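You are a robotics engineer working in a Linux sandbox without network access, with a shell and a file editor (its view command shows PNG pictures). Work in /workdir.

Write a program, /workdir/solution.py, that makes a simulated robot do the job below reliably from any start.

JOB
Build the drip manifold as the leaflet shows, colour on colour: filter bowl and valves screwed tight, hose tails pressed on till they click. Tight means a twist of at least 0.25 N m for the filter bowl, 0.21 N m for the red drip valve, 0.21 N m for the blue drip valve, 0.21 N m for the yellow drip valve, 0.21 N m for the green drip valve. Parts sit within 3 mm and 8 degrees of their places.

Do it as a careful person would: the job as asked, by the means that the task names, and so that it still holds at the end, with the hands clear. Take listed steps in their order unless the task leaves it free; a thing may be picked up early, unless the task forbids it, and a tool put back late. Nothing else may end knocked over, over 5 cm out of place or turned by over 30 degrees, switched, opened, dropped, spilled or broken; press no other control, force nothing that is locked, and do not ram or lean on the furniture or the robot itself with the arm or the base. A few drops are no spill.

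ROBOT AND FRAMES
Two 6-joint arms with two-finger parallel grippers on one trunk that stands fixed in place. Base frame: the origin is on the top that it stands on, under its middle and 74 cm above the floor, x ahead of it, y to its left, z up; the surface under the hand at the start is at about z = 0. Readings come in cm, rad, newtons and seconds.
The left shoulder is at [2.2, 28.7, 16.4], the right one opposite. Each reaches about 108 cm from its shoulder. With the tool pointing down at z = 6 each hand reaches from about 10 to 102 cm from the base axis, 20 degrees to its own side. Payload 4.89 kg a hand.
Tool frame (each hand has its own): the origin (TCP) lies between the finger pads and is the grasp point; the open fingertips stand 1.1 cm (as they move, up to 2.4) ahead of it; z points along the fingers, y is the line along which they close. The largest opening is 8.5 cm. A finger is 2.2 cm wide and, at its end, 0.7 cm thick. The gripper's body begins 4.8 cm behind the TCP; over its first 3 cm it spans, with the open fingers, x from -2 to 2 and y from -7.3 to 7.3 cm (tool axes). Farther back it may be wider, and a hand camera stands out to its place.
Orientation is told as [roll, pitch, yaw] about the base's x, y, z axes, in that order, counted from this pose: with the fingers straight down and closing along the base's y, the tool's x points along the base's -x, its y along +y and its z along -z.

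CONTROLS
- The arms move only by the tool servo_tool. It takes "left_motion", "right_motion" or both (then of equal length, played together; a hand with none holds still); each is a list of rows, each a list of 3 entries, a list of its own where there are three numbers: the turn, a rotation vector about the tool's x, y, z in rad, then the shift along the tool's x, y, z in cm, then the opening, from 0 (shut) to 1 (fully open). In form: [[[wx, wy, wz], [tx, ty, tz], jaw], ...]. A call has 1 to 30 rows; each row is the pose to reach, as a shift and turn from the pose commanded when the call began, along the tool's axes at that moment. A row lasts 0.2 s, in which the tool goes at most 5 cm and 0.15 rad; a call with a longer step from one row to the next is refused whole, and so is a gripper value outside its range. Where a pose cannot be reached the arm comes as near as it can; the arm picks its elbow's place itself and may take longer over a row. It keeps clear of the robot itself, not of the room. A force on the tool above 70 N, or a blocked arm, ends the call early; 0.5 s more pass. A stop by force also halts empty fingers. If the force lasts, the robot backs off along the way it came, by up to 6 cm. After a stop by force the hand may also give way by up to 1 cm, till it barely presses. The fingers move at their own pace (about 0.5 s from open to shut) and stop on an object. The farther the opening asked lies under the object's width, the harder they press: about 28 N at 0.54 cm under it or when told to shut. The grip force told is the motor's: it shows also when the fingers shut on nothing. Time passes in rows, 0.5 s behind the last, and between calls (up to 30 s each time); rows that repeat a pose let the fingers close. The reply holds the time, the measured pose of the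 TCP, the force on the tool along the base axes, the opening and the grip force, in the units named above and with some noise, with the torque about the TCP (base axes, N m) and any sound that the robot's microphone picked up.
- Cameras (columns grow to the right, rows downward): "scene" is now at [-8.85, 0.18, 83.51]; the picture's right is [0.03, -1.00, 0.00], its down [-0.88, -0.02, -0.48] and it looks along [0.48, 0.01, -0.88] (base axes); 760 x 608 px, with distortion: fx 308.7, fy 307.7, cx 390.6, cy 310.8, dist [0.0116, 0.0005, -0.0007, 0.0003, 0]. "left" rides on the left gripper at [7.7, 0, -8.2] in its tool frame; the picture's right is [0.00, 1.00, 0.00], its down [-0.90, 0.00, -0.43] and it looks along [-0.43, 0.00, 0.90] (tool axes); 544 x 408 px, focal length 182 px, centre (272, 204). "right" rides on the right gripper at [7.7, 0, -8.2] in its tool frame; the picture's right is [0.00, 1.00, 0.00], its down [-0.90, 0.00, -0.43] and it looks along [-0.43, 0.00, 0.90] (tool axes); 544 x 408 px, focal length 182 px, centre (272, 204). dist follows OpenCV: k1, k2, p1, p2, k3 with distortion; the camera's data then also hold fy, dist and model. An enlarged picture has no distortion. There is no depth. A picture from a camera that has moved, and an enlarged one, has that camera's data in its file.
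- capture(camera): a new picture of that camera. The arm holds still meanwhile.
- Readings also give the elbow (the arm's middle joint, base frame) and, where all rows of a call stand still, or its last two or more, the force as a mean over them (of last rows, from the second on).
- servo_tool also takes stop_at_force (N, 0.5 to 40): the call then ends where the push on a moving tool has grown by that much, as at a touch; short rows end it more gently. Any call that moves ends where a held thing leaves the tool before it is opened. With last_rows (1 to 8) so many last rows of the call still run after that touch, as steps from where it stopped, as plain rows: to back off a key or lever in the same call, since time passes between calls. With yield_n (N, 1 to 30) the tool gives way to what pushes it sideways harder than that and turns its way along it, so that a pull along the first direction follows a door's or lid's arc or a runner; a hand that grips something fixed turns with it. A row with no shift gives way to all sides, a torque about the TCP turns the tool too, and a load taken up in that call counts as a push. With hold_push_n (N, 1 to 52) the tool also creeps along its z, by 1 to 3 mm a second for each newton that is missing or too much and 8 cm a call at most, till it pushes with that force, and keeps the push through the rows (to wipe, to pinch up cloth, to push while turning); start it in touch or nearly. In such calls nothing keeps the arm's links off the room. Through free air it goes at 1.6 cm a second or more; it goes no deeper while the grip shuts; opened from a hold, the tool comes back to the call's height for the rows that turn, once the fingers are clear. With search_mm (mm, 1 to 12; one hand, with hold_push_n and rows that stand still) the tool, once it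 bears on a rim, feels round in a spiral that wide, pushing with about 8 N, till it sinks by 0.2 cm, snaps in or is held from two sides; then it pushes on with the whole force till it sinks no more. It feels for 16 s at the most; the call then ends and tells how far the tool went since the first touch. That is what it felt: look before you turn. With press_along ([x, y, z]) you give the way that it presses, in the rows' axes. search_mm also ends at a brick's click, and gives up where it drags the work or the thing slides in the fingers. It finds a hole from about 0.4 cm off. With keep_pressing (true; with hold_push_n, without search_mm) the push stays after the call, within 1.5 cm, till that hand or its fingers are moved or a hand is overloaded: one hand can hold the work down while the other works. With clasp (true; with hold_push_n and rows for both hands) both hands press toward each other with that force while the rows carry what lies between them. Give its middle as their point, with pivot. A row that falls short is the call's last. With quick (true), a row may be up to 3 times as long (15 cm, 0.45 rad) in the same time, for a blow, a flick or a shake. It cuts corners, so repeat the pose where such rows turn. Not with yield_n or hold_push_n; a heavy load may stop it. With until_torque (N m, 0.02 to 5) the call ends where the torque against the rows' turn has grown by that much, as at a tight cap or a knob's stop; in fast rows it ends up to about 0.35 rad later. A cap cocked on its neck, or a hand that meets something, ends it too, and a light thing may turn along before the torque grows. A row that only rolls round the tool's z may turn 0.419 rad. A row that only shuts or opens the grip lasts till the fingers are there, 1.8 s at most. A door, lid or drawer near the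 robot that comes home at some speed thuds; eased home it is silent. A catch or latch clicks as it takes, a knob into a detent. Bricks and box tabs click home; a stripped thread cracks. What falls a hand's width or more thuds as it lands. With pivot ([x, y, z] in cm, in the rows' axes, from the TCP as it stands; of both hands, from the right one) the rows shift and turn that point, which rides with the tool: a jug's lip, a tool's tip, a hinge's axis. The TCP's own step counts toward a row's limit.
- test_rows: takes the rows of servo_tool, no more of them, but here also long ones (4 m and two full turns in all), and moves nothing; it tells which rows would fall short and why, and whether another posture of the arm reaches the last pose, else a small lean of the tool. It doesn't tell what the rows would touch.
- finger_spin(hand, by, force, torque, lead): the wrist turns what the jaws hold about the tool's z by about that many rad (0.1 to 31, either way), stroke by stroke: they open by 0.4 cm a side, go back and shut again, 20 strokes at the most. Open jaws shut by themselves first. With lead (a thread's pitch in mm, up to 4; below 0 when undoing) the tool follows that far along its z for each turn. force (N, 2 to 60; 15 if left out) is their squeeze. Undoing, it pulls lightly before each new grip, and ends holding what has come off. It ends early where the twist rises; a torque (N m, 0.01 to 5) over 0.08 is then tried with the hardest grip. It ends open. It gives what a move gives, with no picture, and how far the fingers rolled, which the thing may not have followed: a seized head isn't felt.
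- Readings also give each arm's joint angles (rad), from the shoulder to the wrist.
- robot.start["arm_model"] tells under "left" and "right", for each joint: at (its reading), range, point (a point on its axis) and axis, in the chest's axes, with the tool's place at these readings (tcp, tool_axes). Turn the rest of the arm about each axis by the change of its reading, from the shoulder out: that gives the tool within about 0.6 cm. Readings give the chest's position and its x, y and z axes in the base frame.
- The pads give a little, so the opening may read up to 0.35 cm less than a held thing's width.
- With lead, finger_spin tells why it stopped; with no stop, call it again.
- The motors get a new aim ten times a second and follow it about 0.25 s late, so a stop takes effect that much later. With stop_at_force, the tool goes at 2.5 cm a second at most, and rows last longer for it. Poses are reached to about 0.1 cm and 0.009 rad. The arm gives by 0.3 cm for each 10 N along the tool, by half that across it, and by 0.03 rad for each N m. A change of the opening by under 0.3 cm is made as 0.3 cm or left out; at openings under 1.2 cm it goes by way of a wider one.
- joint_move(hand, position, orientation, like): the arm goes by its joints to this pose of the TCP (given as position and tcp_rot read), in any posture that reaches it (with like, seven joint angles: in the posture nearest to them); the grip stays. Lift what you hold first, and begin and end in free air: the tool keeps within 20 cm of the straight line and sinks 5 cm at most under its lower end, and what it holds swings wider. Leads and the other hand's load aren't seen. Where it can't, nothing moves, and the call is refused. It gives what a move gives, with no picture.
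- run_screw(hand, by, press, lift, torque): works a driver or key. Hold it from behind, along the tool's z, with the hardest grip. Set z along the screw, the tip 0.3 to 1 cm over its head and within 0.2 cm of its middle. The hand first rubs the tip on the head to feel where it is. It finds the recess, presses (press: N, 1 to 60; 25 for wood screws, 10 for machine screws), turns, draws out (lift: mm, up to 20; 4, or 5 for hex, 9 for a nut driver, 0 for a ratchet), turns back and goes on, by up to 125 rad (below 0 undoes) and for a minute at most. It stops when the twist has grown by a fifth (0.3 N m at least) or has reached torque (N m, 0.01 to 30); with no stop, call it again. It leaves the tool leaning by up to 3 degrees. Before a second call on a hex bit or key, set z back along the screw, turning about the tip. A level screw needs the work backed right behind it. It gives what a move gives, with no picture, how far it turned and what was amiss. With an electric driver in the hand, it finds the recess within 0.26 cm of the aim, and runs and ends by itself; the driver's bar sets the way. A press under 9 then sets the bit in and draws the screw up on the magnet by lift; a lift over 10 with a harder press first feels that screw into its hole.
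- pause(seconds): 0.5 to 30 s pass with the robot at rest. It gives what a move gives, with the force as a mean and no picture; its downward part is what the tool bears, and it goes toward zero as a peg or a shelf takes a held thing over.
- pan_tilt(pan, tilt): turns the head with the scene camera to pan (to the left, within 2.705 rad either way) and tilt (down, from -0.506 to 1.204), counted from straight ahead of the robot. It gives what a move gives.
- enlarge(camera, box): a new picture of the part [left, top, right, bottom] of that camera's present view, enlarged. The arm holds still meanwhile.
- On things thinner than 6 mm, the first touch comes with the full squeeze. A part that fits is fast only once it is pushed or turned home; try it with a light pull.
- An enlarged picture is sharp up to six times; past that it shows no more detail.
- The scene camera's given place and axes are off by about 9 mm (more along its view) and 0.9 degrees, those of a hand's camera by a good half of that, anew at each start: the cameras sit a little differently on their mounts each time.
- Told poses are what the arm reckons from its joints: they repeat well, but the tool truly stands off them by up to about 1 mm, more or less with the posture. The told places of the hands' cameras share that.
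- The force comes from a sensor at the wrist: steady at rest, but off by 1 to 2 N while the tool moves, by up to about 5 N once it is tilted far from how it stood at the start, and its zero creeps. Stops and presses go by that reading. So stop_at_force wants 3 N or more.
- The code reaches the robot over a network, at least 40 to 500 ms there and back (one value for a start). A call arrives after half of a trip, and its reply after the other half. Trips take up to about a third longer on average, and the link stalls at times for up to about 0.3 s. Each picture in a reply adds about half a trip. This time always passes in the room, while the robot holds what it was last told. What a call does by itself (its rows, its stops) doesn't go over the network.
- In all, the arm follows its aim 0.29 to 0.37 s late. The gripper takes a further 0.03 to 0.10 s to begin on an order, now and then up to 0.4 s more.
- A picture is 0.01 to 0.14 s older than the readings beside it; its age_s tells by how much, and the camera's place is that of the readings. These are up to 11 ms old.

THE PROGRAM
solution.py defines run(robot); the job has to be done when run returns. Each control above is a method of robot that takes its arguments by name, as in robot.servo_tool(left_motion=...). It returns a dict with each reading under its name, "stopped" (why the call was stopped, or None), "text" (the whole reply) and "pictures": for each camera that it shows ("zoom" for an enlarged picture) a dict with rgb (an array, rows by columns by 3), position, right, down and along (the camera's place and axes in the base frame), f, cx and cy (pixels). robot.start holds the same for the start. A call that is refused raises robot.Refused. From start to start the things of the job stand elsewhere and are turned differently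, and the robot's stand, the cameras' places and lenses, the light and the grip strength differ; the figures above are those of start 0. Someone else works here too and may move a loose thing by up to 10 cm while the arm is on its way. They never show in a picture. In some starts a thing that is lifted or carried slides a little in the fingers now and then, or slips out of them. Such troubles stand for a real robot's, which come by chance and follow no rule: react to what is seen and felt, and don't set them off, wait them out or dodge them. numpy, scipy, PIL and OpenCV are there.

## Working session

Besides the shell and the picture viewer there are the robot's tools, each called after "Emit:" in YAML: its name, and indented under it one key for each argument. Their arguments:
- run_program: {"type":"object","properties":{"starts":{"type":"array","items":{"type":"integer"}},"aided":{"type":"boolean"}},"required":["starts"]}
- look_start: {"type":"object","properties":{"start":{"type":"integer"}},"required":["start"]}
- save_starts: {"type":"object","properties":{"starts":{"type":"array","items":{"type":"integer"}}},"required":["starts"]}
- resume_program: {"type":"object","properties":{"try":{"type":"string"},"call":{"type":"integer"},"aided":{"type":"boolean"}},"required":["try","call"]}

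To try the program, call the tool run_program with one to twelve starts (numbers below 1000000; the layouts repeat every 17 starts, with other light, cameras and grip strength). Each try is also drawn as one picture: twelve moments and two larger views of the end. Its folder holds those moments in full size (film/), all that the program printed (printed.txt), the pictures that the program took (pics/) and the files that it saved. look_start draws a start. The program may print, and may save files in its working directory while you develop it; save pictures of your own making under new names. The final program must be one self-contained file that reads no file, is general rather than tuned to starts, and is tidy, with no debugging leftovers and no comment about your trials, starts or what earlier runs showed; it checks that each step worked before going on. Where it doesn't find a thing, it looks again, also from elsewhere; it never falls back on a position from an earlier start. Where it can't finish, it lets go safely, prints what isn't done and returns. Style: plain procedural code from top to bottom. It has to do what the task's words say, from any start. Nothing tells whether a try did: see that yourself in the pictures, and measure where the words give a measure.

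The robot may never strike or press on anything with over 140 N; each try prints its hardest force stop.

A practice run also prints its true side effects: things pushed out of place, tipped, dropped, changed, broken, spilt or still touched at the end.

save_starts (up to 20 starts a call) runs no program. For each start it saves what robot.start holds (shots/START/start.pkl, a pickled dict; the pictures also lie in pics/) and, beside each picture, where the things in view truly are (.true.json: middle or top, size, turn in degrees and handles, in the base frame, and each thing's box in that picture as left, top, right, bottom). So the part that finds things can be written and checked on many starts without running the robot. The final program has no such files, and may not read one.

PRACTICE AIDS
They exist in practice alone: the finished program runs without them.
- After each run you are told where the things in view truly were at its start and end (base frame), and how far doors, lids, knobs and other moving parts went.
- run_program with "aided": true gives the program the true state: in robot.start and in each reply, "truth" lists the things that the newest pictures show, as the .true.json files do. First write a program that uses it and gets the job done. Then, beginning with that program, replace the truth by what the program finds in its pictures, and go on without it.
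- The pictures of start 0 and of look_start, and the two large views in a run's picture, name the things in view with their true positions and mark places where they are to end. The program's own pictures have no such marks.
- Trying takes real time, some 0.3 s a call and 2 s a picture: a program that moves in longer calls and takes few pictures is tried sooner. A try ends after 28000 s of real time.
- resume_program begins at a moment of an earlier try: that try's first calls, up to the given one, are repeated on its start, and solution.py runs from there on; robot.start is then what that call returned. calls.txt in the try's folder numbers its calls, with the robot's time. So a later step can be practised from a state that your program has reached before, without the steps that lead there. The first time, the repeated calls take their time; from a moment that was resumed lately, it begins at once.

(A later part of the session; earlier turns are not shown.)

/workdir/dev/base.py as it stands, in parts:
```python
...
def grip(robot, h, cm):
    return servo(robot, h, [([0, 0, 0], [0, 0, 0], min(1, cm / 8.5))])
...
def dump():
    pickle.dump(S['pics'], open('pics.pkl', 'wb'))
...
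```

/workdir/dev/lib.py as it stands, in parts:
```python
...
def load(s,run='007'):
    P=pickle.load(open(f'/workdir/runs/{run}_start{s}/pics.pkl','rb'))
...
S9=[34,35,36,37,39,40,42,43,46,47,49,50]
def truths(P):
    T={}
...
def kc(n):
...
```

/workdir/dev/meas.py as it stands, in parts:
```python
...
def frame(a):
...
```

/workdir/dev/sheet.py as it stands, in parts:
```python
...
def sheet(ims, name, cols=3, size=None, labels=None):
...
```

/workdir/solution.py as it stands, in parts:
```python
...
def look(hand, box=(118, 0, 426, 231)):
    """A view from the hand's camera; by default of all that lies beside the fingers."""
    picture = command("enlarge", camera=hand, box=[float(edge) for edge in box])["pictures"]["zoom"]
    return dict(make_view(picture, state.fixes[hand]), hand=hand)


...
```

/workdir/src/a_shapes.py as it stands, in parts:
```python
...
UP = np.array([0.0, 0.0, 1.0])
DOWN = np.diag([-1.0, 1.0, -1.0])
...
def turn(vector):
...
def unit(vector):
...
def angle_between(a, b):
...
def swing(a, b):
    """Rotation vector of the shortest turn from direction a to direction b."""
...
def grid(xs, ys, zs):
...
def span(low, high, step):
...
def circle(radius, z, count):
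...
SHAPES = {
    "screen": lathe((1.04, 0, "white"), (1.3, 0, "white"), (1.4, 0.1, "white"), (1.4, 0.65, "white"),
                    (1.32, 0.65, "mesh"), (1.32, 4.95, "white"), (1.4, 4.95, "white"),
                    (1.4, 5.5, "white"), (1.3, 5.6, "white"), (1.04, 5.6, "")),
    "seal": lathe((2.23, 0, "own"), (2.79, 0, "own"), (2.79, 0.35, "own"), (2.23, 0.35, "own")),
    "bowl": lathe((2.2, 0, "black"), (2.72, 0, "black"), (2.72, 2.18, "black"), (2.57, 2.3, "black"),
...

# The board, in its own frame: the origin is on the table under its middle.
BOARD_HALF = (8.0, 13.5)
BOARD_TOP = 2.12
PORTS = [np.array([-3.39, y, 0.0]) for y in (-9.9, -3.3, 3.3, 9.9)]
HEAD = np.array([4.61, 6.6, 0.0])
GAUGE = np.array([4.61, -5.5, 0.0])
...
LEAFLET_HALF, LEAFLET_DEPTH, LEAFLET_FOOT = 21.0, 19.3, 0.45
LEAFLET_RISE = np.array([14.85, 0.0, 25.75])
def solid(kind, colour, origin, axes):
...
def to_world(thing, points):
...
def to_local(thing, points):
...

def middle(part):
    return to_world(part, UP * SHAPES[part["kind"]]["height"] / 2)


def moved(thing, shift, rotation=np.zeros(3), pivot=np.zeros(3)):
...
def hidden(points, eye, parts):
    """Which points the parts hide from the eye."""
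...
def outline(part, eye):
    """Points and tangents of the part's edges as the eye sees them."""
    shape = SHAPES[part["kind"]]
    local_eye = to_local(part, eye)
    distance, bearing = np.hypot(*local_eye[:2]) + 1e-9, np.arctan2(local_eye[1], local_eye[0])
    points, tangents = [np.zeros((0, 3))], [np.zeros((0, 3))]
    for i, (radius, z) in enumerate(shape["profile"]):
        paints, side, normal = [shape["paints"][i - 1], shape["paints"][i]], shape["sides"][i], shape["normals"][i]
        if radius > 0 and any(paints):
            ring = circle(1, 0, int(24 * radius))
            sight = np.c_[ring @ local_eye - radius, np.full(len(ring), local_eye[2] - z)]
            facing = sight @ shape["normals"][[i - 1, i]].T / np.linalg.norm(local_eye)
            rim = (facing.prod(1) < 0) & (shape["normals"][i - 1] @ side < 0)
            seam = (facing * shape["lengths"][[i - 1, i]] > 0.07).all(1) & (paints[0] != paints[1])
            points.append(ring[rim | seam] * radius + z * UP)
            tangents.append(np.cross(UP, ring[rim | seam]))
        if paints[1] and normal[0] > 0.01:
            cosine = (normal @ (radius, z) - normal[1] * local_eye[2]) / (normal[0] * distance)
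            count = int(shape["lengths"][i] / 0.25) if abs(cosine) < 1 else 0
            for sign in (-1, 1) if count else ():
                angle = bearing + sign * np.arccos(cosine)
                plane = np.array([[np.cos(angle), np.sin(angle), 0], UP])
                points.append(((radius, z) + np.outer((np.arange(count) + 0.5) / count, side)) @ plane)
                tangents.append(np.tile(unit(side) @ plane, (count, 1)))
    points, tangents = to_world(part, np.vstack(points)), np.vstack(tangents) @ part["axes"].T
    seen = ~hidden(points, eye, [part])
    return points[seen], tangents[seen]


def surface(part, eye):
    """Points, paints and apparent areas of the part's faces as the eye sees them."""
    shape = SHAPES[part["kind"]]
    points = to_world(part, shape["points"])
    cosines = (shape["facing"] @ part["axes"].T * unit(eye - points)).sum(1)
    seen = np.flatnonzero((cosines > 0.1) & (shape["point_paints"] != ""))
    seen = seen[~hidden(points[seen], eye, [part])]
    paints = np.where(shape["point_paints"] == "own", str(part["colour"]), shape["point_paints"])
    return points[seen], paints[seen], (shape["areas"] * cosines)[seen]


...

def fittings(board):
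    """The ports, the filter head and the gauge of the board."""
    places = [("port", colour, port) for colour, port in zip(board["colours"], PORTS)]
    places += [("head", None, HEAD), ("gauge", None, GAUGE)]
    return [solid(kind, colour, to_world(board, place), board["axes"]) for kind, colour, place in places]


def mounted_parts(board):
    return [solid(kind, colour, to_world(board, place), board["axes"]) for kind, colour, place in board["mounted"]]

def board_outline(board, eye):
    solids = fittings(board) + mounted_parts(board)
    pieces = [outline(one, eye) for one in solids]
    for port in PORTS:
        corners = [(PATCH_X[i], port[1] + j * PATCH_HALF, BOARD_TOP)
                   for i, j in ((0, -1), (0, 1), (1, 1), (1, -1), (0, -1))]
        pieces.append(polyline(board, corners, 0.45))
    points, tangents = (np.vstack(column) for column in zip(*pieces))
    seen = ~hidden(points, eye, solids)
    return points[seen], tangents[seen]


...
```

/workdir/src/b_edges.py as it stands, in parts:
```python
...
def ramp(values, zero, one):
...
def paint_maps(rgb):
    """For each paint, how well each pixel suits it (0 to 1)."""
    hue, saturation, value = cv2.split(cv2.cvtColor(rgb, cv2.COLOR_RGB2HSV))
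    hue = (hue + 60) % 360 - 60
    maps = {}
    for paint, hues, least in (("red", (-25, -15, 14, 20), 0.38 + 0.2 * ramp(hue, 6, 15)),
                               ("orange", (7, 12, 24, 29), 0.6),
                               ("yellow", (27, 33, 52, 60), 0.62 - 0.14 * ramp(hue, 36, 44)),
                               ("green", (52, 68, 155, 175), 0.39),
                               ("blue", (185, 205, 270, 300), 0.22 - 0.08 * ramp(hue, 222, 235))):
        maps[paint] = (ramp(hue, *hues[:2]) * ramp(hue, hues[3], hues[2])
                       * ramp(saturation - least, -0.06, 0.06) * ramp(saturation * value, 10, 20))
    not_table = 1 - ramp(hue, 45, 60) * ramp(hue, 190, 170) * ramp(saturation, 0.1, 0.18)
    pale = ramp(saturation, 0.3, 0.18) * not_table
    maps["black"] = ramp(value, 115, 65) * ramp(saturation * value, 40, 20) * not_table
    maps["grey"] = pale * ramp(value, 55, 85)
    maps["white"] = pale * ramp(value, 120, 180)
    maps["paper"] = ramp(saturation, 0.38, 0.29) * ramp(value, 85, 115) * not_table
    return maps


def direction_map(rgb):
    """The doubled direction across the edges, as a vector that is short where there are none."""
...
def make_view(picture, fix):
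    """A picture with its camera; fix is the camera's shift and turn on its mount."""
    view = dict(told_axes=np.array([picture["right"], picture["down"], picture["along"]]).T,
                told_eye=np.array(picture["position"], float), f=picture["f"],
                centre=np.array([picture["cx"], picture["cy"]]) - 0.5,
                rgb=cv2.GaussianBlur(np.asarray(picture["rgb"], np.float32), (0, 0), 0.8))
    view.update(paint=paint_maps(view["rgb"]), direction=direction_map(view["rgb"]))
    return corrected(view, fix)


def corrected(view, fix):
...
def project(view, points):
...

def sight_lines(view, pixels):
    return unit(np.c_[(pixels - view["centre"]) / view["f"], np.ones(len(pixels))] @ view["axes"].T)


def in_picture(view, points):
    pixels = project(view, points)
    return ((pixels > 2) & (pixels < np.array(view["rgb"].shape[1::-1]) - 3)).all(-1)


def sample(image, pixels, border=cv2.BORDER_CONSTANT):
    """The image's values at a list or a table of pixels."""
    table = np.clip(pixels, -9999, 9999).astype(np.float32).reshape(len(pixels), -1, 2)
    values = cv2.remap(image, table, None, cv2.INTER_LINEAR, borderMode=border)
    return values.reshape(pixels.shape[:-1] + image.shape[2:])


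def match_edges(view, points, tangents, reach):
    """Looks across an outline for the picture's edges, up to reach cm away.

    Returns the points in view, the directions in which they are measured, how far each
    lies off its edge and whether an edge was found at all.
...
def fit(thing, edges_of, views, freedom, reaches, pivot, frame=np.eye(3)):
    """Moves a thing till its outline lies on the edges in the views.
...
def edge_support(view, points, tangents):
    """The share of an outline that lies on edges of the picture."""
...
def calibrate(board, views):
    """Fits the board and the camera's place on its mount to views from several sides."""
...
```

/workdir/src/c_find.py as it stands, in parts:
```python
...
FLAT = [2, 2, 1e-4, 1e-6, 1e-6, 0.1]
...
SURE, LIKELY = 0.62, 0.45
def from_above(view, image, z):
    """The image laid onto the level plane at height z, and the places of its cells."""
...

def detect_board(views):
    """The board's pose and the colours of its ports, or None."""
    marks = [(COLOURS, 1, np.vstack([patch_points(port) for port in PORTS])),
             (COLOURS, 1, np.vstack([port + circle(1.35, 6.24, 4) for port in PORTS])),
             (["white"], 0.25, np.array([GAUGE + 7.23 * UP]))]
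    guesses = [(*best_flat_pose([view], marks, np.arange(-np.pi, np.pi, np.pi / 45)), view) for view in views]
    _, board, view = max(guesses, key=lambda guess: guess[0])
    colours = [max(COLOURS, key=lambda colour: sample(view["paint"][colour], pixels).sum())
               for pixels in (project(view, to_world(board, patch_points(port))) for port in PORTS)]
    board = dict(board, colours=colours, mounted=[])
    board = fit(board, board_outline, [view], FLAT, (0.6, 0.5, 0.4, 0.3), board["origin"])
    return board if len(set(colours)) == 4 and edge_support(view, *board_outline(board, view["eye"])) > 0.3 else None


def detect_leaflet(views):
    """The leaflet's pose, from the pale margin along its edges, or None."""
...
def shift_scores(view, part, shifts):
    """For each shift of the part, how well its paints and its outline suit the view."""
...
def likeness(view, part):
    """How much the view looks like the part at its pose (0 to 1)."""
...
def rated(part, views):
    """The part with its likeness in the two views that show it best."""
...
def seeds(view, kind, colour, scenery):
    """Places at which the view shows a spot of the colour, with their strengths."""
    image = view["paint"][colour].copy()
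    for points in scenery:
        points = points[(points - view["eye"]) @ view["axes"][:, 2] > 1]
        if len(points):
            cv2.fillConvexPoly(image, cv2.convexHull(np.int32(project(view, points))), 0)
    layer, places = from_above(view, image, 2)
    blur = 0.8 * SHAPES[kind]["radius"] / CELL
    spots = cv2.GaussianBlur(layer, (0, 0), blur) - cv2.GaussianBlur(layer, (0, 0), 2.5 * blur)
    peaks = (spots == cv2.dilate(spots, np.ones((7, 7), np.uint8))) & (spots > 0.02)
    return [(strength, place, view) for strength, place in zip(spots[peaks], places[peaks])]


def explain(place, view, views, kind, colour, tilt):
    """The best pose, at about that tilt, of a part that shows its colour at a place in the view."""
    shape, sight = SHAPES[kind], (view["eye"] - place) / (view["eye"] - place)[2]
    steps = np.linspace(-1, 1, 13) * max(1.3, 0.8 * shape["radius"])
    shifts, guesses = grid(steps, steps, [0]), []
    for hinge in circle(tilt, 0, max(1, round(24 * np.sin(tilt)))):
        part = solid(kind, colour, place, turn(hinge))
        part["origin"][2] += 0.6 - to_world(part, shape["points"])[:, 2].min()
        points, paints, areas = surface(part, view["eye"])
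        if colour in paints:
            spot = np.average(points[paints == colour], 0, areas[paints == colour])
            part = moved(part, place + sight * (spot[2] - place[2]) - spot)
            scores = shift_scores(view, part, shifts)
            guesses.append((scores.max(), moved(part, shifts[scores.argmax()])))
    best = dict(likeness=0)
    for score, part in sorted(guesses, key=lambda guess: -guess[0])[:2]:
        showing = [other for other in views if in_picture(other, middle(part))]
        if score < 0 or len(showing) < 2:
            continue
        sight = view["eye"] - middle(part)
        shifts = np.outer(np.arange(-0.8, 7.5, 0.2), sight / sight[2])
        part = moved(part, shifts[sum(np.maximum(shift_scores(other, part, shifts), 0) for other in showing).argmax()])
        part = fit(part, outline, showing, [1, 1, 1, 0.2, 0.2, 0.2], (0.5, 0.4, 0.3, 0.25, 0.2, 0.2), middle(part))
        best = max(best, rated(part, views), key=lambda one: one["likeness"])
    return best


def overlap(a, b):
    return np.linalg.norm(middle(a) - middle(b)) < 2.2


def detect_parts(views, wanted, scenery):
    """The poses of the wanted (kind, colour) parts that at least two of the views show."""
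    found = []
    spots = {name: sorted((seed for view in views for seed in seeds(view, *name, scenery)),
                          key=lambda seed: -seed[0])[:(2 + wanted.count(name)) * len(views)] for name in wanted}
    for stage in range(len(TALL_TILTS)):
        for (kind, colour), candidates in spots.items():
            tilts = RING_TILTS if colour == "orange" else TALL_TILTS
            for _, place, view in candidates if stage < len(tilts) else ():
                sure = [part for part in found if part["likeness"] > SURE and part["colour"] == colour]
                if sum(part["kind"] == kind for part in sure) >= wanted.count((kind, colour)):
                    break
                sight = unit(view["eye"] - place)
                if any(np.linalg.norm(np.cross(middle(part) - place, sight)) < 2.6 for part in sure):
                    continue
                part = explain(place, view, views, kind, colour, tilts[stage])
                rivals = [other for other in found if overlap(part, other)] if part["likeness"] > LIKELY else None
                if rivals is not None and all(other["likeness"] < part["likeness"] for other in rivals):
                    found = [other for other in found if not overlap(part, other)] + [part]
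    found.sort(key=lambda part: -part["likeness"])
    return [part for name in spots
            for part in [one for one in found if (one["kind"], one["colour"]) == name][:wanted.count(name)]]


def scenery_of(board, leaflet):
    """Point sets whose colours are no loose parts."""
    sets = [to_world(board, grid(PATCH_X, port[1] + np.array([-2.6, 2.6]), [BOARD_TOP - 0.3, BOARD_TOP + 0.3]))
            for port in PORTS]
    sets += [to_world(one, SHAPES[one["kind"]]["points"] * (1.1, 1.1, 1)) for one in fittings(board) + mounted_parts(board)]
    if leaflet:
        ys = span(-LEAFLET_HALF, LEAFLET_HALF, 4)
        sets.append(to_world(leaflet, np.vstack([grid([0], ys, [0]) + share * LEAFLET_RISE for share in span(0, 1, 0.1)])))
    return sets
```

```bash
cd /workdir && python3 - <<'E'
p='src/a_shapes.py'; s=open(p).read()
s=s.replace('''def middle(part):''','''def compose(frame, thing):
    """A thing given in the frame, told in the base frame."""
    return dict(thing, origin=to_world(frame, thing["origin"]), axes=frame["axes"] @ thing["axes"])


def relative(frame, thing):
    """A thing given in the base frame, told in the frame."""
    return dict(thing, origin=to_local(frame, thing["origin"]), axes=frame["axes"].T @ thing["axes"])


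def name_of(part):
    return part["kind"], part["colour"]


def skin(part):
    return to_world(part, SHAPES[part["kind"]]["points"])


def middle(part):''',1)
s=s.replace('seen = ~hidden(points, eye, [part])','seen = ~hidden(points, eye, [part, *part.get("beside", [])])')
s=s.replace('seen[~hidden(points[seen], eye, [part])]','seen[~hidden(points[seen], eye, [part, *part.get("beside", [])])]')
s=s.replace('''    points = to_world(part, shape["points"])
    cosines''','''    points = skin(part)
    cosines''')
a=s.index('def fittings'); b=s.index('def board_outline')
s=s[:a]+'''def fittings(board):
    """The ports, the filter head and the gauge of the board, and the parts mounted so far."""
    places = [("port", colour, port) for colour, port in zip(board["colours"], PORTS)]
    places += [("head", None, HEAD), ("gauge", None, GAUGE), *board["mounted"]]
    return [solid(kind, colour, to_world(board, place), board["axes"]) for kind, colour, place in places]


'''+s[b:]
s=s.replace('solids = fittings(board) + mounted_parts(board)','solids = fittings(board)')
s=s.replace('''
# The board, in its own frame''','''RINGS = ("seal", "washer")

# The board, in its own frame''',1)
open(p,'w').write(s)

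p='src/b_edges.py'; s=open(p).read()
a=s.index('def sight_lines'); b=s.index('def sample')
s=s[:a]+'''def in_picture(view, points):
    """Which points the view shows; the gripper covers some of it."""
    return sample(view["free"], np.atleast_2d(project(view, points))).reshape(np.shape(points)[:-1]) > 0


def blanked(view, image, point_sets):
    """The image without the parts of the view that the point sets take up."""
    image = image.copy()
    for points in point_sets:
        points = points[(points - view["eye"]) @ view["axes"][:, 2] > 1]
        if len(points):
            cv2.fillConvexPoly(image, cv2.convexHull(np.int32(project(view, points))), 0)
    return image


'''+s[b:]
s=s.replace('''    view.update(paint=paint_maps(view["rgb"]), direction=direction_map(view["rgb"]))
''','''    view.update(paint=paint_maps(view["rgb"]), direction=direction_map(view["rgb"]),
                free=np.pad(np.ones(np.subtract(view["rgb"].shape[:2], 6), np.uint8), 3))
''')
open(p,'w').write(s)

p='src/c_find.py'; s=open(p).read()
a=s.index('    image = view["paint"][colour].copy()'); b=s.index('    blur = 0.8 * SHAPES')
s=s[:a]+'''    layer, places = from_above(view, blanked(view, view["paint"][colour] * view["free"], scenery), 2)
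'''+s[b:]
s=s.replace('0.6 - to_world(part, shape["points"])[:, 2].min()','0.6 - skin(part)[:, 2].min()')
s=s.replace('''def detect_board(views):
    """The board's pose and the colours of its ports, or None."""''','''def detect_board(views, mounted):
    """The board's pose and the colours of its ports, or None."""''').replace('colours=colours, mounted=[])','colours=colours, mounted=mounted)')
s=s.replace('''def detect_parts(views, wanted, scenery):
    """The poses of the wanted (kind, colour) parts that at least two of the views show."""
    found = []
''','''def detect_parts(views, wanted, scenery, known):
    """The poses of the wanted (kind, colour) parts that two of the views show, known solids aside."""
    found = []
''')
s=s.replace('''                rivals = [other for other in found if overlap(part, other)] if part["likeness"] > LIKELY else None
                if rivals is not None and all(other["likeness"] < part["likeness"] for other in rivals):
''','''                if part["likeness"] > LIKELY and not any(overlap(part, other) for other in known + [
                        rival for rival in found if rival["likeness"] > part["likeness"]]):
''')
s=s.replace('''    return np.linalg.norm(middle(a) - middle(b)) < 2.2
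''','''    return np.linalg.norm(skin(a).mean(0) - skin(b).mean(0)) < 2.2
''')
a=s.index('    sets += [to_world(one, SHAPES'); b=s.index('    if leaflet:')
s=s[:a]+'''    sets += [to_world(one, SHAPES[one["kind"]]["points"] * (1.1, 1.1, 1)) for one in fittings(board)]
'''+s[b:]
s=s.replace('''def overlap(a, b):''','''def refined(part, views, thorough=False):
    """A loose part fitted anew; if thorough, other tilts and places close by are tried too."""
    guesses, centre = [part], middle(part)
    if thorough:
        shifts = grid(*[span(-1.2, 1.2, 0.3)] * 3)
        for tilt in [np.zeros(3), *circle(0.25, 0, 5) @ part["axes"].T]:
            guess = moved(part, 0, tilt, centre)
            guesses.append(moved(guess, shifts[sum(shift_scores(view, guess, shifts) for view in views).argmax()]))
    reaches = (0.5, 0.4, 0.3, 0.2, 0.15, 0.15)
    part = max((rated(fit(guess, outline, views, [1, 1, 1, 0.2, 0.2, 0.2], reaches, centre), views)
                for guess in guesses), key=lambda one: one["likeness"])
    if part["kind"] in (*RINGS, "screen") and part["axes"][2, 2] < 0:
        part = moved(part, 0, np.pi * part["axes"][:, 0], middle(part))
    if angle_between(part["axes"][:, 2], UP) > 0.2:
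        return part
    upright = moved(part, 0, swing(part["axes"][:, 2], UP), middle(part))
    upright = rated(fit(upright, outline, views, [1, 1, 1, 1e-6, 1e-6, 1e-6], reaches[2:], middle(part)), views)
    return upright if upright["likeness"] > part["likeness"] - 0.08 else part


def lever_direction(valve, views):
    """The way that the valve's lever points, from where its colour shows beside the black body."""
    def evidence(direction):
        knob = to_world(valve, np.vstack([direction * radius + np.cross(UP, direction) * aside + LEVER_Z * UP
                                          for radius in (1.45, 1.7) for aside in (-0.35, 0, 0.35)]))
        total = 0
        for view in views:
            onward = to_local(valve, knob[:, None] + unit(knob - view["eye"])[:, None] * span(0, 5, 0.1)[:, None])
            before_nut = ((np.hypot(onward[..., 0], onward[..., 1]) < 1.7) & (np.abs(onward[..., 2] - 0.9) < 1)).any(1)
            shown = in_picture(view, knob) & ~hidden(knob, view["eye"], [valve])
            total += (sample(view["paint"][valve["colour"]], project(view, knob)) - np.where(before_nut, 1, 0.4)) @ shown
        return total
    return valve["axes"] @ max(circle(1, 0, 36), key=evidence)


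def overlap(a, b):''',1)
open(p,'w').write(s)
p='src/a_shapes.py'; s=open(p).read()
s=s.replace('RINGS = ("seal", "washer")\n','RINGS = ("seal", "washer")\nLEVER_Z = 3.0\n'); open(p,'w').write(s)
E
cat dev/t3.py; python3 - <<'E'
import pickle
P=pickle.load(open('/workdir/runs/007_start18/pics.pkl','rb')); print([(i,p['cam'][0],p['tag']) for i,p in enumerate(P)])
P=pickle.load(open('/workdir/runs/006_start0/pics.pkl','rb')); print([(i,p['cam'][0],p['tag']) for i,p in enumerate(P)])
E
```

```text
from lib import *
FIX=pickle.load(open('dev/fix.pkl','rb')); ims=[]; lab=[]
for s in STARTS:
    P=load(s); T=truths(P); b=FIX[s,'board']; out=[]; t0=time.time()
    for p in P:
        k,c=kc(p['tag'])
        if not k: continue
        vs=[make_view(q,FIX[s,p['cam']]) for q in P if q['cam']==p['cam'] and q['tag'] in('survey',p['tag'])]
        F=detect_parts(vs,[(k,c)],scenery_of(b,None))
        if F:
            f=F[0]; t=min([t for t in T if t['name']==p['tag']],key=lambda t:np.linalg.norm(middle(f)-t['centre'])); e=np.linalg.norm(middle(f)-t['centre']); dt=np.degrees(angle_between(UP,f['axes'][:,2]))-t['tilt']
            out.append(f"{c[0]}{k[0]} {f['likeness']:.2f}/{e:.2f}/{dt:.0f}")
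        else: out.append(c[0]+k[0]+' NONE')
        if not F or e>0.3 or f['likeness']<0.6:
            for v in vs: ims.append(draw(v,outline(f,v['eye'])[0] if F else np.zeros((0,3)))); lab.append(f'{s} {c} {k}')
    print(s,round(time.time()-t0),' '.join(out),flush=True)
sheet(ims[:24],'a',4,(480,360),lab)
[(0, 's', 'tile'), (1, 's', 'tile'), (2, 's', 'cal'), (3, 'l', 'cal'), (4, 'l', 'cal'), (5, 'l', 'cal'), (6, 'l', 'survey'), (7, 'l', 'filter bowl'), (8, 'l', 'filter screen'), (9, 'l', 'filter seal'), (10, 'l', 'valve washer'), (11, 'r', 'cal'), (12, 'r', 'cal'), (13, 'r', 'cal'), (14, 'r', 'survey'), (15, 'r', 'red drip valve'), (16, 'r', 'yellow drip valve'), (17, 'r', 'blue hose tail'), (18, 'r', 'green drip valve'), (19, 'r', 'green hose tail'), (20, 'r', 'red hose tail'), (21, 'r', 'yellow hose tail'), (22, 'r', 'blue drip valve')]
[(0, 'l', 'inhand'), (1, 'r', ''), (2, 'r', ''), (3, 'r', ''), (4, 'l', 'inhand'), (5, 'r', ''), (6, 'l', 'inhand'), (7, 'r', ''), (8, 'r', ''), (9, 'l', 'inhand'), (10, 'r', ''), (11, 'r', ''), (12, 'r', ''), (13, 'r', ''), (14, 'r', ''), (15, 'r', ''), (16, 'r', ''), (17, 'r', '')]
```

```bash
cd /workdir && python3 - <<'E'
p='src/b_edges.py'; s=open(p).read()
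s=s.replace('''    not_table = 1 - ramp(hue, 45, 60) * ramp(hue, 190, 170) * ramp(saturation, 0.1, 0.18)
''','''    maps["table"] = ramp(hue, 45, 60) * ramp(hue, 190, 170) * ramp(saturation, 0.1, 0.18)
    not_table = 1 - maps["table"]
''')
open(p,'w').write(s)
E
cat > src/d_move.py <<'E'
# ---------------------------------------------------------------- the arms

SIDES = {"left": 1, "right": -1}
FULL_GAP = 8.5
WRIST_BACK, WRIST_ASIDE, MAX_TWIST = 24.2, 12.7, 2.9
KEEP_OUT = 27

state = SimpleNamespace()


class Setback(Exception):
    """A step did not work out; the caller looks again and retries."""


def begin(robot):
    """Sets up what the program knows of the robot and, as yet, of the table."""
    state.robot, state.readings, state.sounds = robot, dict(robot.start), ""
    state.board, state.leaflet, state.bare, state.loose = None, None, None, []
    state.hand, state.held, state.placed, state.tried, state.mirages = None, None, None, [], []
    state.bases, state.gaps, state.fixes, state.cameras = {}, {}, {}, {}
    for state.hand in SIDES:
        picture, pose = robot.start["pictures"][state.hand], tool_pose()
        axes = np.array([picture["right"], picture["down"], picture["along"]]).T
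        state.cameras[state.hand] = dict(eye=to_local(pose, picture["position"]), axes=pose["axes"].T @ axes,
                                         f=picture["f"], centre=np.array([picture["cx"], picture["cy"]], float))
        state.bases[state.hand] = np.add(robot.start["arm_model"][state.hand]["point"][0], robot.start["chest position"])[:2]
        state.gaps[state.hand], state.fixes[state.hand] = FULL_GAP, np.zeros(6)


def command(control, **arguments):
    reply = getattr(state.robot, control)(**arguments)
    state.readings.update(reply)
    state.sounds += str(reply.get("heard") or "")
    return reply


def reading(name):
    """The last reading of the hand at work."""
    return state.readings[f"{state.hand}_{name}"]


def tool_pose():
    axes = Rotation.from_euler("xyz", reading("tcp_rot")).as_matrix() @ DOWN
    return dict(origin=np.array(reading("position"), float), axes=axes)


def upright_pose(position, yaw):
    return dict(origin=np.array(position, float), axes=turn(yaw * UP) @ DOWN)


def backed(pose, distance):
    return dict(pose, origin=pose["origin"] - distance * pose["axes"][:, 2])


def raised(pose, z):
    return moved(pose, max(0, z - pose["origin"][2]) * UP)


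def tip_ahead(gap):
    """How far the fingertips stand ahead of the TCP; they swing forward as they close."""
    return -3.28 + np.sqrt(5.7 ** 2 - (0.49 * gap - 0.5) ** 2)


def finger_boxes(gap):
    """Tips, fingers, knuckles and links as x, y and z ranges in the tool frame."""
    tip, half = tip_ahead(gap), gap / 2
    return [((-depth, depth), sorted((side * inner, side * outer)), zs) for side in (-1, 1)
            for depth, inner, outer, zs in ((1.1, half, half + 0.75, (tip - 0.7, tip)),
                                            (1.1, half, half + 1.4, (tip - 3.7, tip - 0.7)),
                                            (2, half, half + 3.3, (-4.5, tip - 3.7)),
                                            (2, 0, 7.4, (-7, -4)))]


def off_base(position, radius):
    """The position, moved out to that distance from the arm's own base if it lies nearer."""
    outward = np.r_[position[:2] - state.bases[state.hand], 0]
    return position + unit(outward) * max(0, radius - np.linalg.norm(outward))


def heading(pose):
    """The yaw of the tool at which the last wrist joint is in the middle of its range."""
    x, y = backed(pose, WRIST_BACK)["origin"][:2] - state.bases[state.hand]
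    return np.arctan2(y, x) + SIDES[state.hand] * np.arcsin(WRIST_ASIDE / max(np.hypot(x, y), 20))


def attitude(pose):
    """The tool's lean as a rotation vector, and how far the wrist is twisted from its middle."""
    lean = swing(-UP, pose["axes"][:, 2])
    level = turn(-lean) @ pose["axes"] @ DOWN
    return lean, (np.arctan2(level[1, 0], level[0, 0]) - heading(pose) + np.pi) % (2 * np.pi) - np.pi


def line(start, goal, step=4.0):
    """Poses from start to goal that keep the wrist in its range and off the arm's own base."""
    ends, radii = [], [KEEP_OUT]
    for pose in (start, goal):
        lean, twist = attitude(pose)
        ends.append(np.r_[pose["origin"], lean, heading(pose) + twist])
        radii.append(np.linalg.norm(pose["origin"][:2] - state.bases[state.hand]))
    change = ends[1] - ends[0]
    count = int(max(np.linalg.norm(change[:3]) / step, (np.linalg.norm(change[3:6]) + abs(change[6])) / 0.14)) + 1
    return [dict(origin=off_base(values[:3], min(radii)), axes=turn(values[3:6]) @ turn(values[6] * UP) @ DOWN)
            for values in np.linspace(*ends, count + 1)[1:]]


def row(rotation, shift, gap):
    return [[float(v) for v in rotation], [float(v) for v in shift], float(np.clip(gap / FULL_GAP, 0, 1))]


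def still_rows(count, gap):
    return [row((0, 0, 0), (0, 0, 0), gap)] * count


def rows_through(start, poses, gap):
    rows, last = [], np.zeros(3)
    for pose in poses:
        rotation = Rotation.from_matrix(start["axes"].T @ pose["axes"]).as_rotvec()
        ways = rotation, rotation - 2 * np.pi * unit(rotation)
        last = ways[np.linalg.norm(ways - last, axis=1).argmin()]
        rows.append(row(last.round(6), to_local(start, pose["origin"]).round(6), gap))
    return rows


def servo(rows, **options):
    """Plays rows; raises a Setback if the held part is gone afterwards."""
    reply = command("servo_tool", **{f"{state.hand}_motion": rows}, **options)
    state.gaps[state.hand] = rows[-1][2] * FULL_GAP
    if state.held and reading("finger_gap") < 0.15:
        raise Setback("it slipped out of the fingers")
    return reply


def follow(poses, gap=None, guard=None):
    """Moves through the poses. With a guard force, returns whether a touch stopped the move."""
    start, options = tool_pose(), {"stop_at_force": guard} if guard else {}
    for first in range(0, len(poses), 22):
        chunk = poses[first:first + 22]
        reply = servo(rows_through(start, chunk, state.gaps[state.hand] if gap is None else gap), **options)
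        if reply["stopped"] and guard:
            return True
        if reply["stopped"] or np.linalg.norm(tool_pose()["origin"] - chunk[-1]["origin"]) > 2.5:
            raise Setback(reply["stopped"] or "a pose was out of reach")
        start = chunk[-1]
    return False


def move(goal, gap=None, guard=None, step=4.0):
    return follow(line(tool_pose(), goal, step), gap, guard)


def settle(goal):
    """Takes out what is left of the error after a move."""
    for _ in range(2):
        command("pause", seconds=0.5)
        if np.linalg.norm(backed(tool_pose(), -2)["origin"] - backed(goal, -2)["origin"]) < 0.06:
            return
        move(goal)


def set_gap(gap):
    if gap > 0:
        state.held = None
    servo(still_rows(1, gap))
    return reading("finger_gap")


def reachable(poses):
    """Asks the robot whether the tool can go over the top to the first pose and on through the rest."""
    start = tool_pose()
    way = line(raised(start, 20), raised(poses[0], 20))[::-1][::4][::-1] + poses
    reply = command("test_rows", **{f"{state.hand}_motion": rows_through(start, way, state.gaps[state.hand])})
    return "every row is in reach" in reply["text"]


def look(box=(118, 0, 426, 231)):
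    """A view from the hand's camera; by default of all that lies beside the fingers."""
    picture = command("enlarge", camera=state.hand, box=[float(edge) for edge in box])["pictures"]["zoom"]
    view = make_view(picture, state.fixes[state.hand])
    cover = [to_world(tool_pose(), grid(*ranges)) for ranges in finger_boxes(reading("finger_gap"))]
    if state.held:
        cover.append(skin(compose(tool_pose(), state.held)))
    return dict(view, whole=view["free"], free=blanked(view, view["free"], cover))


def look_at(points, margin):
    """An enlarged view of the points, with a margin in cm round them."""
    camera, points = state.cameras[state.hand], to_local(tool_pose(), np.atleast_2d(points))
    pixels, size = project(camera, points), 2 * camera["centre"]
    half = np.ptp(pixels, axis=0) / 2 + margin * camera["f"] / np.linalg.norm(points - camera["eye"], axis=1).min()
    half = size * np.clip((half / size).max(), 0.09, 0.5)
    centre = np.clip((pixels.min(0) + pixels.max(0)) / 2, half, size - half)
    return look(np.r_[centre - half, centre + half])


E
cat > src/e_plan.py <<'E'
# ---------------------------------------------------------------- planning

# For each kind of part, its width where it is gripped and the height of that place.
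GRIPS = {"screen": (2.76, 3.3), "seal": (5.58, 0.22), "bowl": (5.15, 4.0),
         "washer": (3.3, 0.22), "valve": (3.2, 1.55), "tail": (2.88, 1.55)}
# Angles between tool and part, with their costs. Up to END_ON the part can go straight to
# its place; a steeper grip first stands it on the table, or lays it down to be gripped anew.
END_ON = 0.45
SLANTS = [(0, 0), (1.1, 3), (-0.77, 3), (1.2, 3.6), (-0.87, 3.6), (2.5, 7)]
SLANTS += [(sign * slant, cost) for sign in (-1, 1) for slant, cost in
           ((0.17, 0.5), (0.35, 1.3), (0.6, 3), (1.35, 6), (1.57, 6), (1.69, 6), (1.9, 6), (2.15, 7))]
# Room round the gripper, with the cost of having no more than that.
MARGINS = ((1.2, 0), (0.6, 0.6), (0.2, 2.2), (0, 7))
MAP_CELL, MAP_CORNER, MAP_SIZE = 0.2, np.array([-10, -80]), np.array([500, 800])
MAP_PLACES = grid(*(MAP_CORNER[i] + MAP_CELL * np.arange(MAP_SIZE[i]) for i in (0, 1)), [0]).reshape(*MAP_SIZE, 3)
CLUTTER = 6.0
HOVER = 9.0


def cells(points):
    return tuple(np.clip(np.round((points[..., :2] - MAP_CORNER) / MAP_CELL), 0, MAP_SIZE - 1).astype(int).T)


def near(place, radius):
    return np.linalg.norm(MAP_PLACES[..., :2] - place[:2], axis=2) < radius


def widened(image, margin):
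    size = 2 * round(margin / MAP_CELL) + 1
    return cv2.dilate(image, cv2.getStructuringElement(cv2.MORPH_ELLIPSE, (size, size)))


def heights_of(point_sets):
    heights, points = np.zeros(MAP_SIZE, np.float32), np.vstack(point_sets)
    np.maximum.at(heights, cells(points), points[:, 2])
    return cv2.morphologyEx(heights, cv2.MORPH_CLOSE, np.ones((4, 4), np.uint8))


def board_points(board):
    """The top of the board's plate and of its pipes."""
    slabs = [((-BOARD_HALF[0], BOARD_HALF[0]), (-BOARD_HALF[1], BOARD_HALF[1]), BOARD_TOP), ((-5, 6.2), (-13.2, -10), PIPE_TOP)]
    slabs += [((x - 1.6, x + 1.6), (-13.2, 13.2), PIPE_TOP) for x in (PORTS[0][0], HEAD[0])]
    return to_world(board, np.vstack([grid(span(*xs, 0.4), span(*ys, 0.4), [z]) for xs, ys, z in slabs]))


def bare_table(views):
    """The cells in which the table shows, or would show but for the things of the job."""
    shown = np.max([sample(view["paint"]["table"] * view["free"], project(view, MAP_PLACES)) for view in views], 0)
    covered = heights_of([board_points(state.board)] + [skin(part) for part in state.loose if skin(part)[:, 2].min() < 0.5])
    return (cv2.GaussianBlur(shown, (0, 0), 4) > 0.3) | (widened(covered, 1) > 0)


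def height_map(without=None):
    """How high things stand on the table; where the table doesn't show, unknown clutter may."""
    ys = span(-LEAFLET_HALF - 0.3, LEAFLET_HALF + 0.3, 0.4)
    tent = grid(span(-0.3, LEAFLET_DEPTH, 0.2), ys, [0])
    tent[:, 2] = 1 + np.interp(tent[:, 0], (0, LEAFLET_RISE[0], LEAFLET_DEPTH), (0, LEAFLET_RISE[2], 0))
    solids = fittings(state.board) + [part for part in state.loose if part is not without]
    things = heights_of([board_points(state.board), to_world(state.leaflet, tent)] + [skin(one) for one in solids])
    ground = np.where(state.bare, 0, CLUTTER)
    if without:
        ground[near(middle(without), 8)] = skin(without)[:, 2].min() - (0.9 if without["kind"] in RINGS else -0.2)
    return np.where(things > 0, np.maximum(things, ground), ground).astype(np.float32)


def box_points(ranges, step):
    points = grid(*(span(*ends, step) for ends in ranges))
    return points[((points == points[0]) | (points == points[-1])).any(1)]


def gripper_points(gap):
    """Points on the gripper in its tool frame, and how far above other things each has to stay."""
    body = [((-3.9, 3.9), (-3.9, 3.9), (-20, -7)), ((-2, 2), (-7.4, 7.4), (-10.5, -7)),
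            ((-5.7, -3), (-1.8, 1.8), (-12.5, -8)), ((3, 10.8), (-2.6, 2.6), (-12.2, -7.8))]
    fingers = np.vstack([box_points(ranges, 0.6) for ranges in finger_boxes(gap)])
    body = np.vstack([box_points(ranges, 1.2) for ranges in body])
    return np.vstack([fingers, body]), np.r_[np.where(fingers[:, 2] < -1.2, 0.3, 0), np.full(len(body), 2.0)]


def underside(pose, gripper):
    """Points of the gripper and the wrist that have to stay above the height map."""
    points, slack = gripper
    yaw = heading(pose)
    aside = np.array([-np.sin(yaw), np.cos(yaw), 0])
    inward = unit(np.cross(aside, pose["axes"][:, 2]))
    joints = backed(pose, WRIST_BACK)["origin"] + np.array([(0, 0), (10, 0), (10, 6), (10, 13)]) @ [inward, SIDES[state.hand] * aside]
    return np.vstack([to_world(pose, points) - np.outer(slack, UP), (joints[:, None] + circle(6, -7, 8)).reshape(-1, 3)])


def pose_cost(pose, gripper, maps):
    """What speaks against a pose: little room, a lean, a wrist near its base or its limit."""
    lean, twist = attitude(pose)
    if np.linalg.norm(lean) > 1.05 or abs(twist) > MAX_TWIST - 0.1:
        return np.inf
    points = underside(pose, gripper)
    where = cells(points)
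    tight = min([cost for heights, (_, cost) in zip(maps, MARGINS) if (points[:, 2] > heights[where]).all()], default=np.inf)
    reach = np.linalg.norm(backed(pose, WRIST_BACK)["origin"][:2] - state.bases[state.hand])
    repeats = sum(np.abs(np.diag(axes.T @ pose["axes"])).min() > 0.9 for axes in state.tried)
    return tight + 2 * np.linalg.norm(lean) + 0.1 * abs(twist) + 0.8 * max(0, KEEP_OUT - reach) + 2 * repeats


def cheapest_reachable(options, purpose):
    """The cheapest of the options whose poses the arm can reach."""
    options = [option for option in options if option["cost"] < np.inf]
    wrists = np.array([backed(option["pose"], WRIST_BACK)["origin"] for option in options])
    costs = np.array([option["cost"] for option in options])
    for _ in range(min(len(options), 30)):
        best = costs.argmin()
        if reachable([backed(options[best]["pose"], HOVER), options[best]["pose"], *options[best].get("then", [])]):
            return options[best]
        costs += 0.7 * (np.linalg.norm(wrists - wrists[best], axis=1) < 4)
        costs[best] = np.inf
    raise Setback(f"there is no room {purpose}")


def grasp_pose(point, axes, width, depth):
    """The tool's pose when the fingertips, shut to that width, reach that deep past the point."""
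    return backed(dict(origin=point, axes=axes), tip_ahead(width) - depth)


def grasps(part):
    """Ways to grip a part: round its side at several slants, or by its two ends."""
    axis, (width, height) = part["axes"][:, 2], GRIPS[part["kind"]]
    level = unit(np.cross(UP, axis) + [0, 1e-4, 0])
    for azimuth in np.arange(24) * np.pi / 12:
        frame = np.c_[np.cross(level, axis), level, axis] @ turn(azimuth * UP)
        for slant, cost in SLANTS:
            axes = frame @ turn([0, slant, 0]) @ DOWN
            if "lever" in part and abs(slant) < END_ON:
                cost += 6 * ramp(abs(part["lever"] @ axes[:, 1]), 0.25, 0.75) ** 2
            for depth in (0.6, 1.0) if abs(slant) > END_ON else (0.6,):
                pose = grasp_pose(part["origin"] + height * axis, axes, width, depth)
                yield dict(pose=pose, width=width, slant=slant, cost=cost + 0.6 - depth)
        for sign in (-1, 1) if part["kind"] not in RINGS else ():
            length = SHAPES[part["kind"]]["height"]
            pose = grasp_pose(middle(part), frame @ turn([sign * np.pi / 2, 0, 0]) @ DOWN, length, 0.8)
            yield dict(pose=pose, width=length, slant=np.pi / 2, cost=8)


def plan_grasp(part):
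    heights = height_map(without=part)
    maps = [widened(heights, margin) for margin, _ in MARGINS]
    options = [option for option in grasps(part) if option["pose"]["axes"][2, 2] < -0.49]
    grippers = {width: gripper_points(width + 1.2) for width in {option["width"] for option in options}}
    for option in options:
        option["cost"] += pose_cost(option["pose"], grippers[option["width"]], maps)
    return cheapest_reachable(options, "to grip it")


def pose_holding(place, axes):
    """The tool's pose, turned little from those axes, that holds the part upright at the place."""
    axes = turn(swing(axes @ state.held["axes"][:, 2], UP)) @ axes
    return dict(origin=place - axes @ state.held["origin"], axes=axes)


def plan_placing(place):
    """The tool's axes for putting the held part on its place, best with the camera along the board."""
    heights = height_map()
    heights[near(place, 3.2)] = 0
    heights[heights < PIPE_TOP + 0.1] = 0
    maps, gripper = [widened(heights, margin) for margin, _ in MARGINS], gripper_points(reading("finger_gap") + 0.9)
    along = state.board["axes"][:, 1] * -np.sign(to_local(state.board, place)[1])
    poses = [pose_holding(place, state.board["axes"] @ turn(yaw * UP) @ DOWN) for yaw in np.arange(12) * np.pi / 6]
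    options = [dict(pose=pose, cost=pose_cost(pose, gripper, maps) - 1.5 * pose["axes"][:, 0] @ along) for pose in poses]
    return cheapest_reachable(options, "to put it on")["pose"]["axes"]


def resting_poses():
    """Poses of the tool, with costs, that stand or lay the held part on the table at the origin."""
    for yaw in np.arange(16) * np.pi / 8:
        pose = upright_pose((0, 0, 0), yaw)
        axis = pose["axes"] @ state.held["axes"][:, 2]
        upright, slant = swing(axis, UP), angle_between(axis, UP)
        # A part that is let go slightly askew settles on its foot by itself.
        ways = [(upright * (1 - askew / max(slant, 0.3)), 4 * askew, False) for askew in (0, 0.17, 0.28)]
        ways.append((swing(axis, unit(axis * (1, 1, 0) + [1e-6, 0, 0])), 8, True))
        for rotation, cost, lying in [(np.zeros(3), 0, False)] if state.held["kind"] in RINGS else ways:
            leaning = moved(pose, 0, rotation)
            part = compose(leaning, state.held)
            lowest = min(skin(part)[:, 2].min(), backed(leaning, -tip_ahead(reading("finger_gap")))["origin"][2])
            yield moved(leaning, -np.r_[middle(part)[:2], lowest]), cost, lying


def plan_set_down():
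    """A pose that leaves the held part on free table: standing, else lying handy for the next grip."""
    heights = height_map()
    maps, gripper = [widened(heights, margin) for margin, _ in MARGINS], gripper_points(reading("finger_gap") + 1.2)
    room = cv2.distanceTransform(np.uint8(heights <= 0), cv2.DIST_L2, 5) * MAP_CELL
    sites = [site for site in grid(np.arange(14, 66, 3), np.arange(-60, 61, 3), [0])
             if room[cells(site)] > 4.5 and np.linalg.norm(site[:2] - state.bases[state.hand]) > KEEP_OUT + 2]
    site_costs = [0.03 * np.linalg.norm(site - tool_pose()["origin"]) - 0.3 * min(room[cells(site)], 8) for site in sites]
    options = []
    for pose, cost, lying in resting_poses():
        if underside(pose, gripper)[:len(gripper[0]), 2].min() < 0:
            continue
        again = [grasp["pose"] for grasp in (grasps(compose(pose, state.held)) if lying else ())
                 if grasp["slant"] in (1.1, -0.77) and abs(grasp["pose"]["axes"][2, 1]) < 0.1 > grasp["pose"]["axes"][2, 2]]
        for index in np.argsort(site_costs)[:40]:
            option = dict(pose=moved(pose, sites[index]))
            option["cost"] = cost + site_costs[index] + pose_cost(option["pose"], gripper, maps)
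            if lying and option["cost"] < np.inf:
                for then in (moved(one, sites[index]) for one in again[::2]):
                    options.append(dict(option, then=[then], cost=option["cost"] + pose_cost(then, gripper, maps)))
            else:
                options.append(option)
    return cheapest_reachable(options, "to set it down")["pose"]


def clear_height(poses):
    """The least height of the TCP at which the gripper and its load pass well over everything."""
    if state.bare is None:
        return SURVEY_Z
    heights = widened(height_map(), 2.5)
    points, slack = gripper_points(reading("finger_gap") if state.held else FULL_GAP)
    load = skin(state.held) if state.held else gripper_points(3)[0]
    gripper = np.vstack([points, load]), np.r_[slack, np.zeros(len(load))]
    return 2.5 + max((heights[cells(points)] - points[:, 2]).max() + pose["origin"][2]
                     for pose, points in ((pose, underside(pose, gripper)) for pose in poses))


def travel(goal, gap=FULL_GAP):
    """Goes up, over and down to the goal, no higher than needed."""
    start = tool_pose()
    z = clear_height([start] + line(start, goal))
    corners = [start, raised(start, z), raised(goal, z), goal]
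    follow([pose for a, b in zip(corners, corners[1:]) for pose in line(a, b)], 0 if state.held else gap)


E
cat > src/f_job.py <<'E'
# ---------------------------------------------------------------- looking round

SURVEY_Z = 32
SURVEYS = (((54, 51), (54, 31), (54, 10), (38, 10), (38, 31), (38, 51)),
           ((46, 60), (62, 58), (62, 40), (46, 40), (46, 20), (46, 0), (28, 0), (28, 22), (33, 40), (28, 60)))
WIDE = (90, 0, 454, 273)


def park():
    move(raised(tool_pose(), SURVEY_Z))
    move(upright_pose((38, 52 * SIDES[state.hand], SURVEY_Z), 0))


def use(hand):
    """Makes that hand the one at work; the other waits at its side of the table."""
    if hand != state.hand:
        park()
    state.hand = hand


def view_from(place, z, box=WIDE):
    """A view with the TCP over the place, at that height if there is room."""
    pose = upright_pose(off_base(np.r_[max(place[0], 22), place[1], z], KEEP_OUT), 0)
    travel(raised(pose, clear_height([pose])) if z < SURVEY_Z else pose)
    command("pause", seconds=0.5)
    return look(box)


def survey(places):
    """Views of the whole table, each half by its own hand."""
    views = {}
    for hand in sorted(SIDES, key=lambda hand: hand != state.hand):
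        use(hand)
        views[hand] = [view_from((x, y * SIDES[hand]), SURVEY_Z, NARROW) for x, y in places]
    return views


def calibrate_camera():
    """Finds how the hand's camera sits on its mount, from views of the board on three sides."""
    for z in (18, 21):
        centre, views = state.board["origin"], []
        move(upright_pose(centre + [3, 0, SURVEY_Z], 0))
        for yaw in np.array([-1.6, 0, 1.6]) * SIDES[state.hand]:
            move(upright_pose(centre + turn(yaw * UP) @ [3, 0, z], yaw))
            command("pause", seconds=0.5)
            views.append(look())
        board, fix, support = calibrate(detect_board(views[-1:], []) or state.board, views)
        if support > 0.55:
            state.board, state.fixes[state.hand] = board, fix
            return
    raise Setback("the board is not clearly seen")


def take_stock(views):
    """Updates the loose parts that the views show, and looks in them for those that are lost."""
    for part in state.loose:
        showing = [view for view in views if in_picture(view, skin(part)).mean() > 0.9]
        if part["likeness"] and len(showing) > 1:
            anew = refined(part, showing)
            part.update(anew if anew["likeness"] > LIKELY else dict(likeness=0))
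    lost, known = ([part for part in state.loose if bool(part["likeness"]) == sure] for sure in (False, True))
    scenery = scenery_of(state.board, state.leaflet) + [skin(part) for part in known]
    found = detect_parts(views, [name_of(part) for part in lost], scenery, known + fittings(state.board) + state.mirages)
    for part in lost:
        index = next((i for i, one in enumerate(found) if name_of(one) == name_of(part)), None)
        if index is not None:
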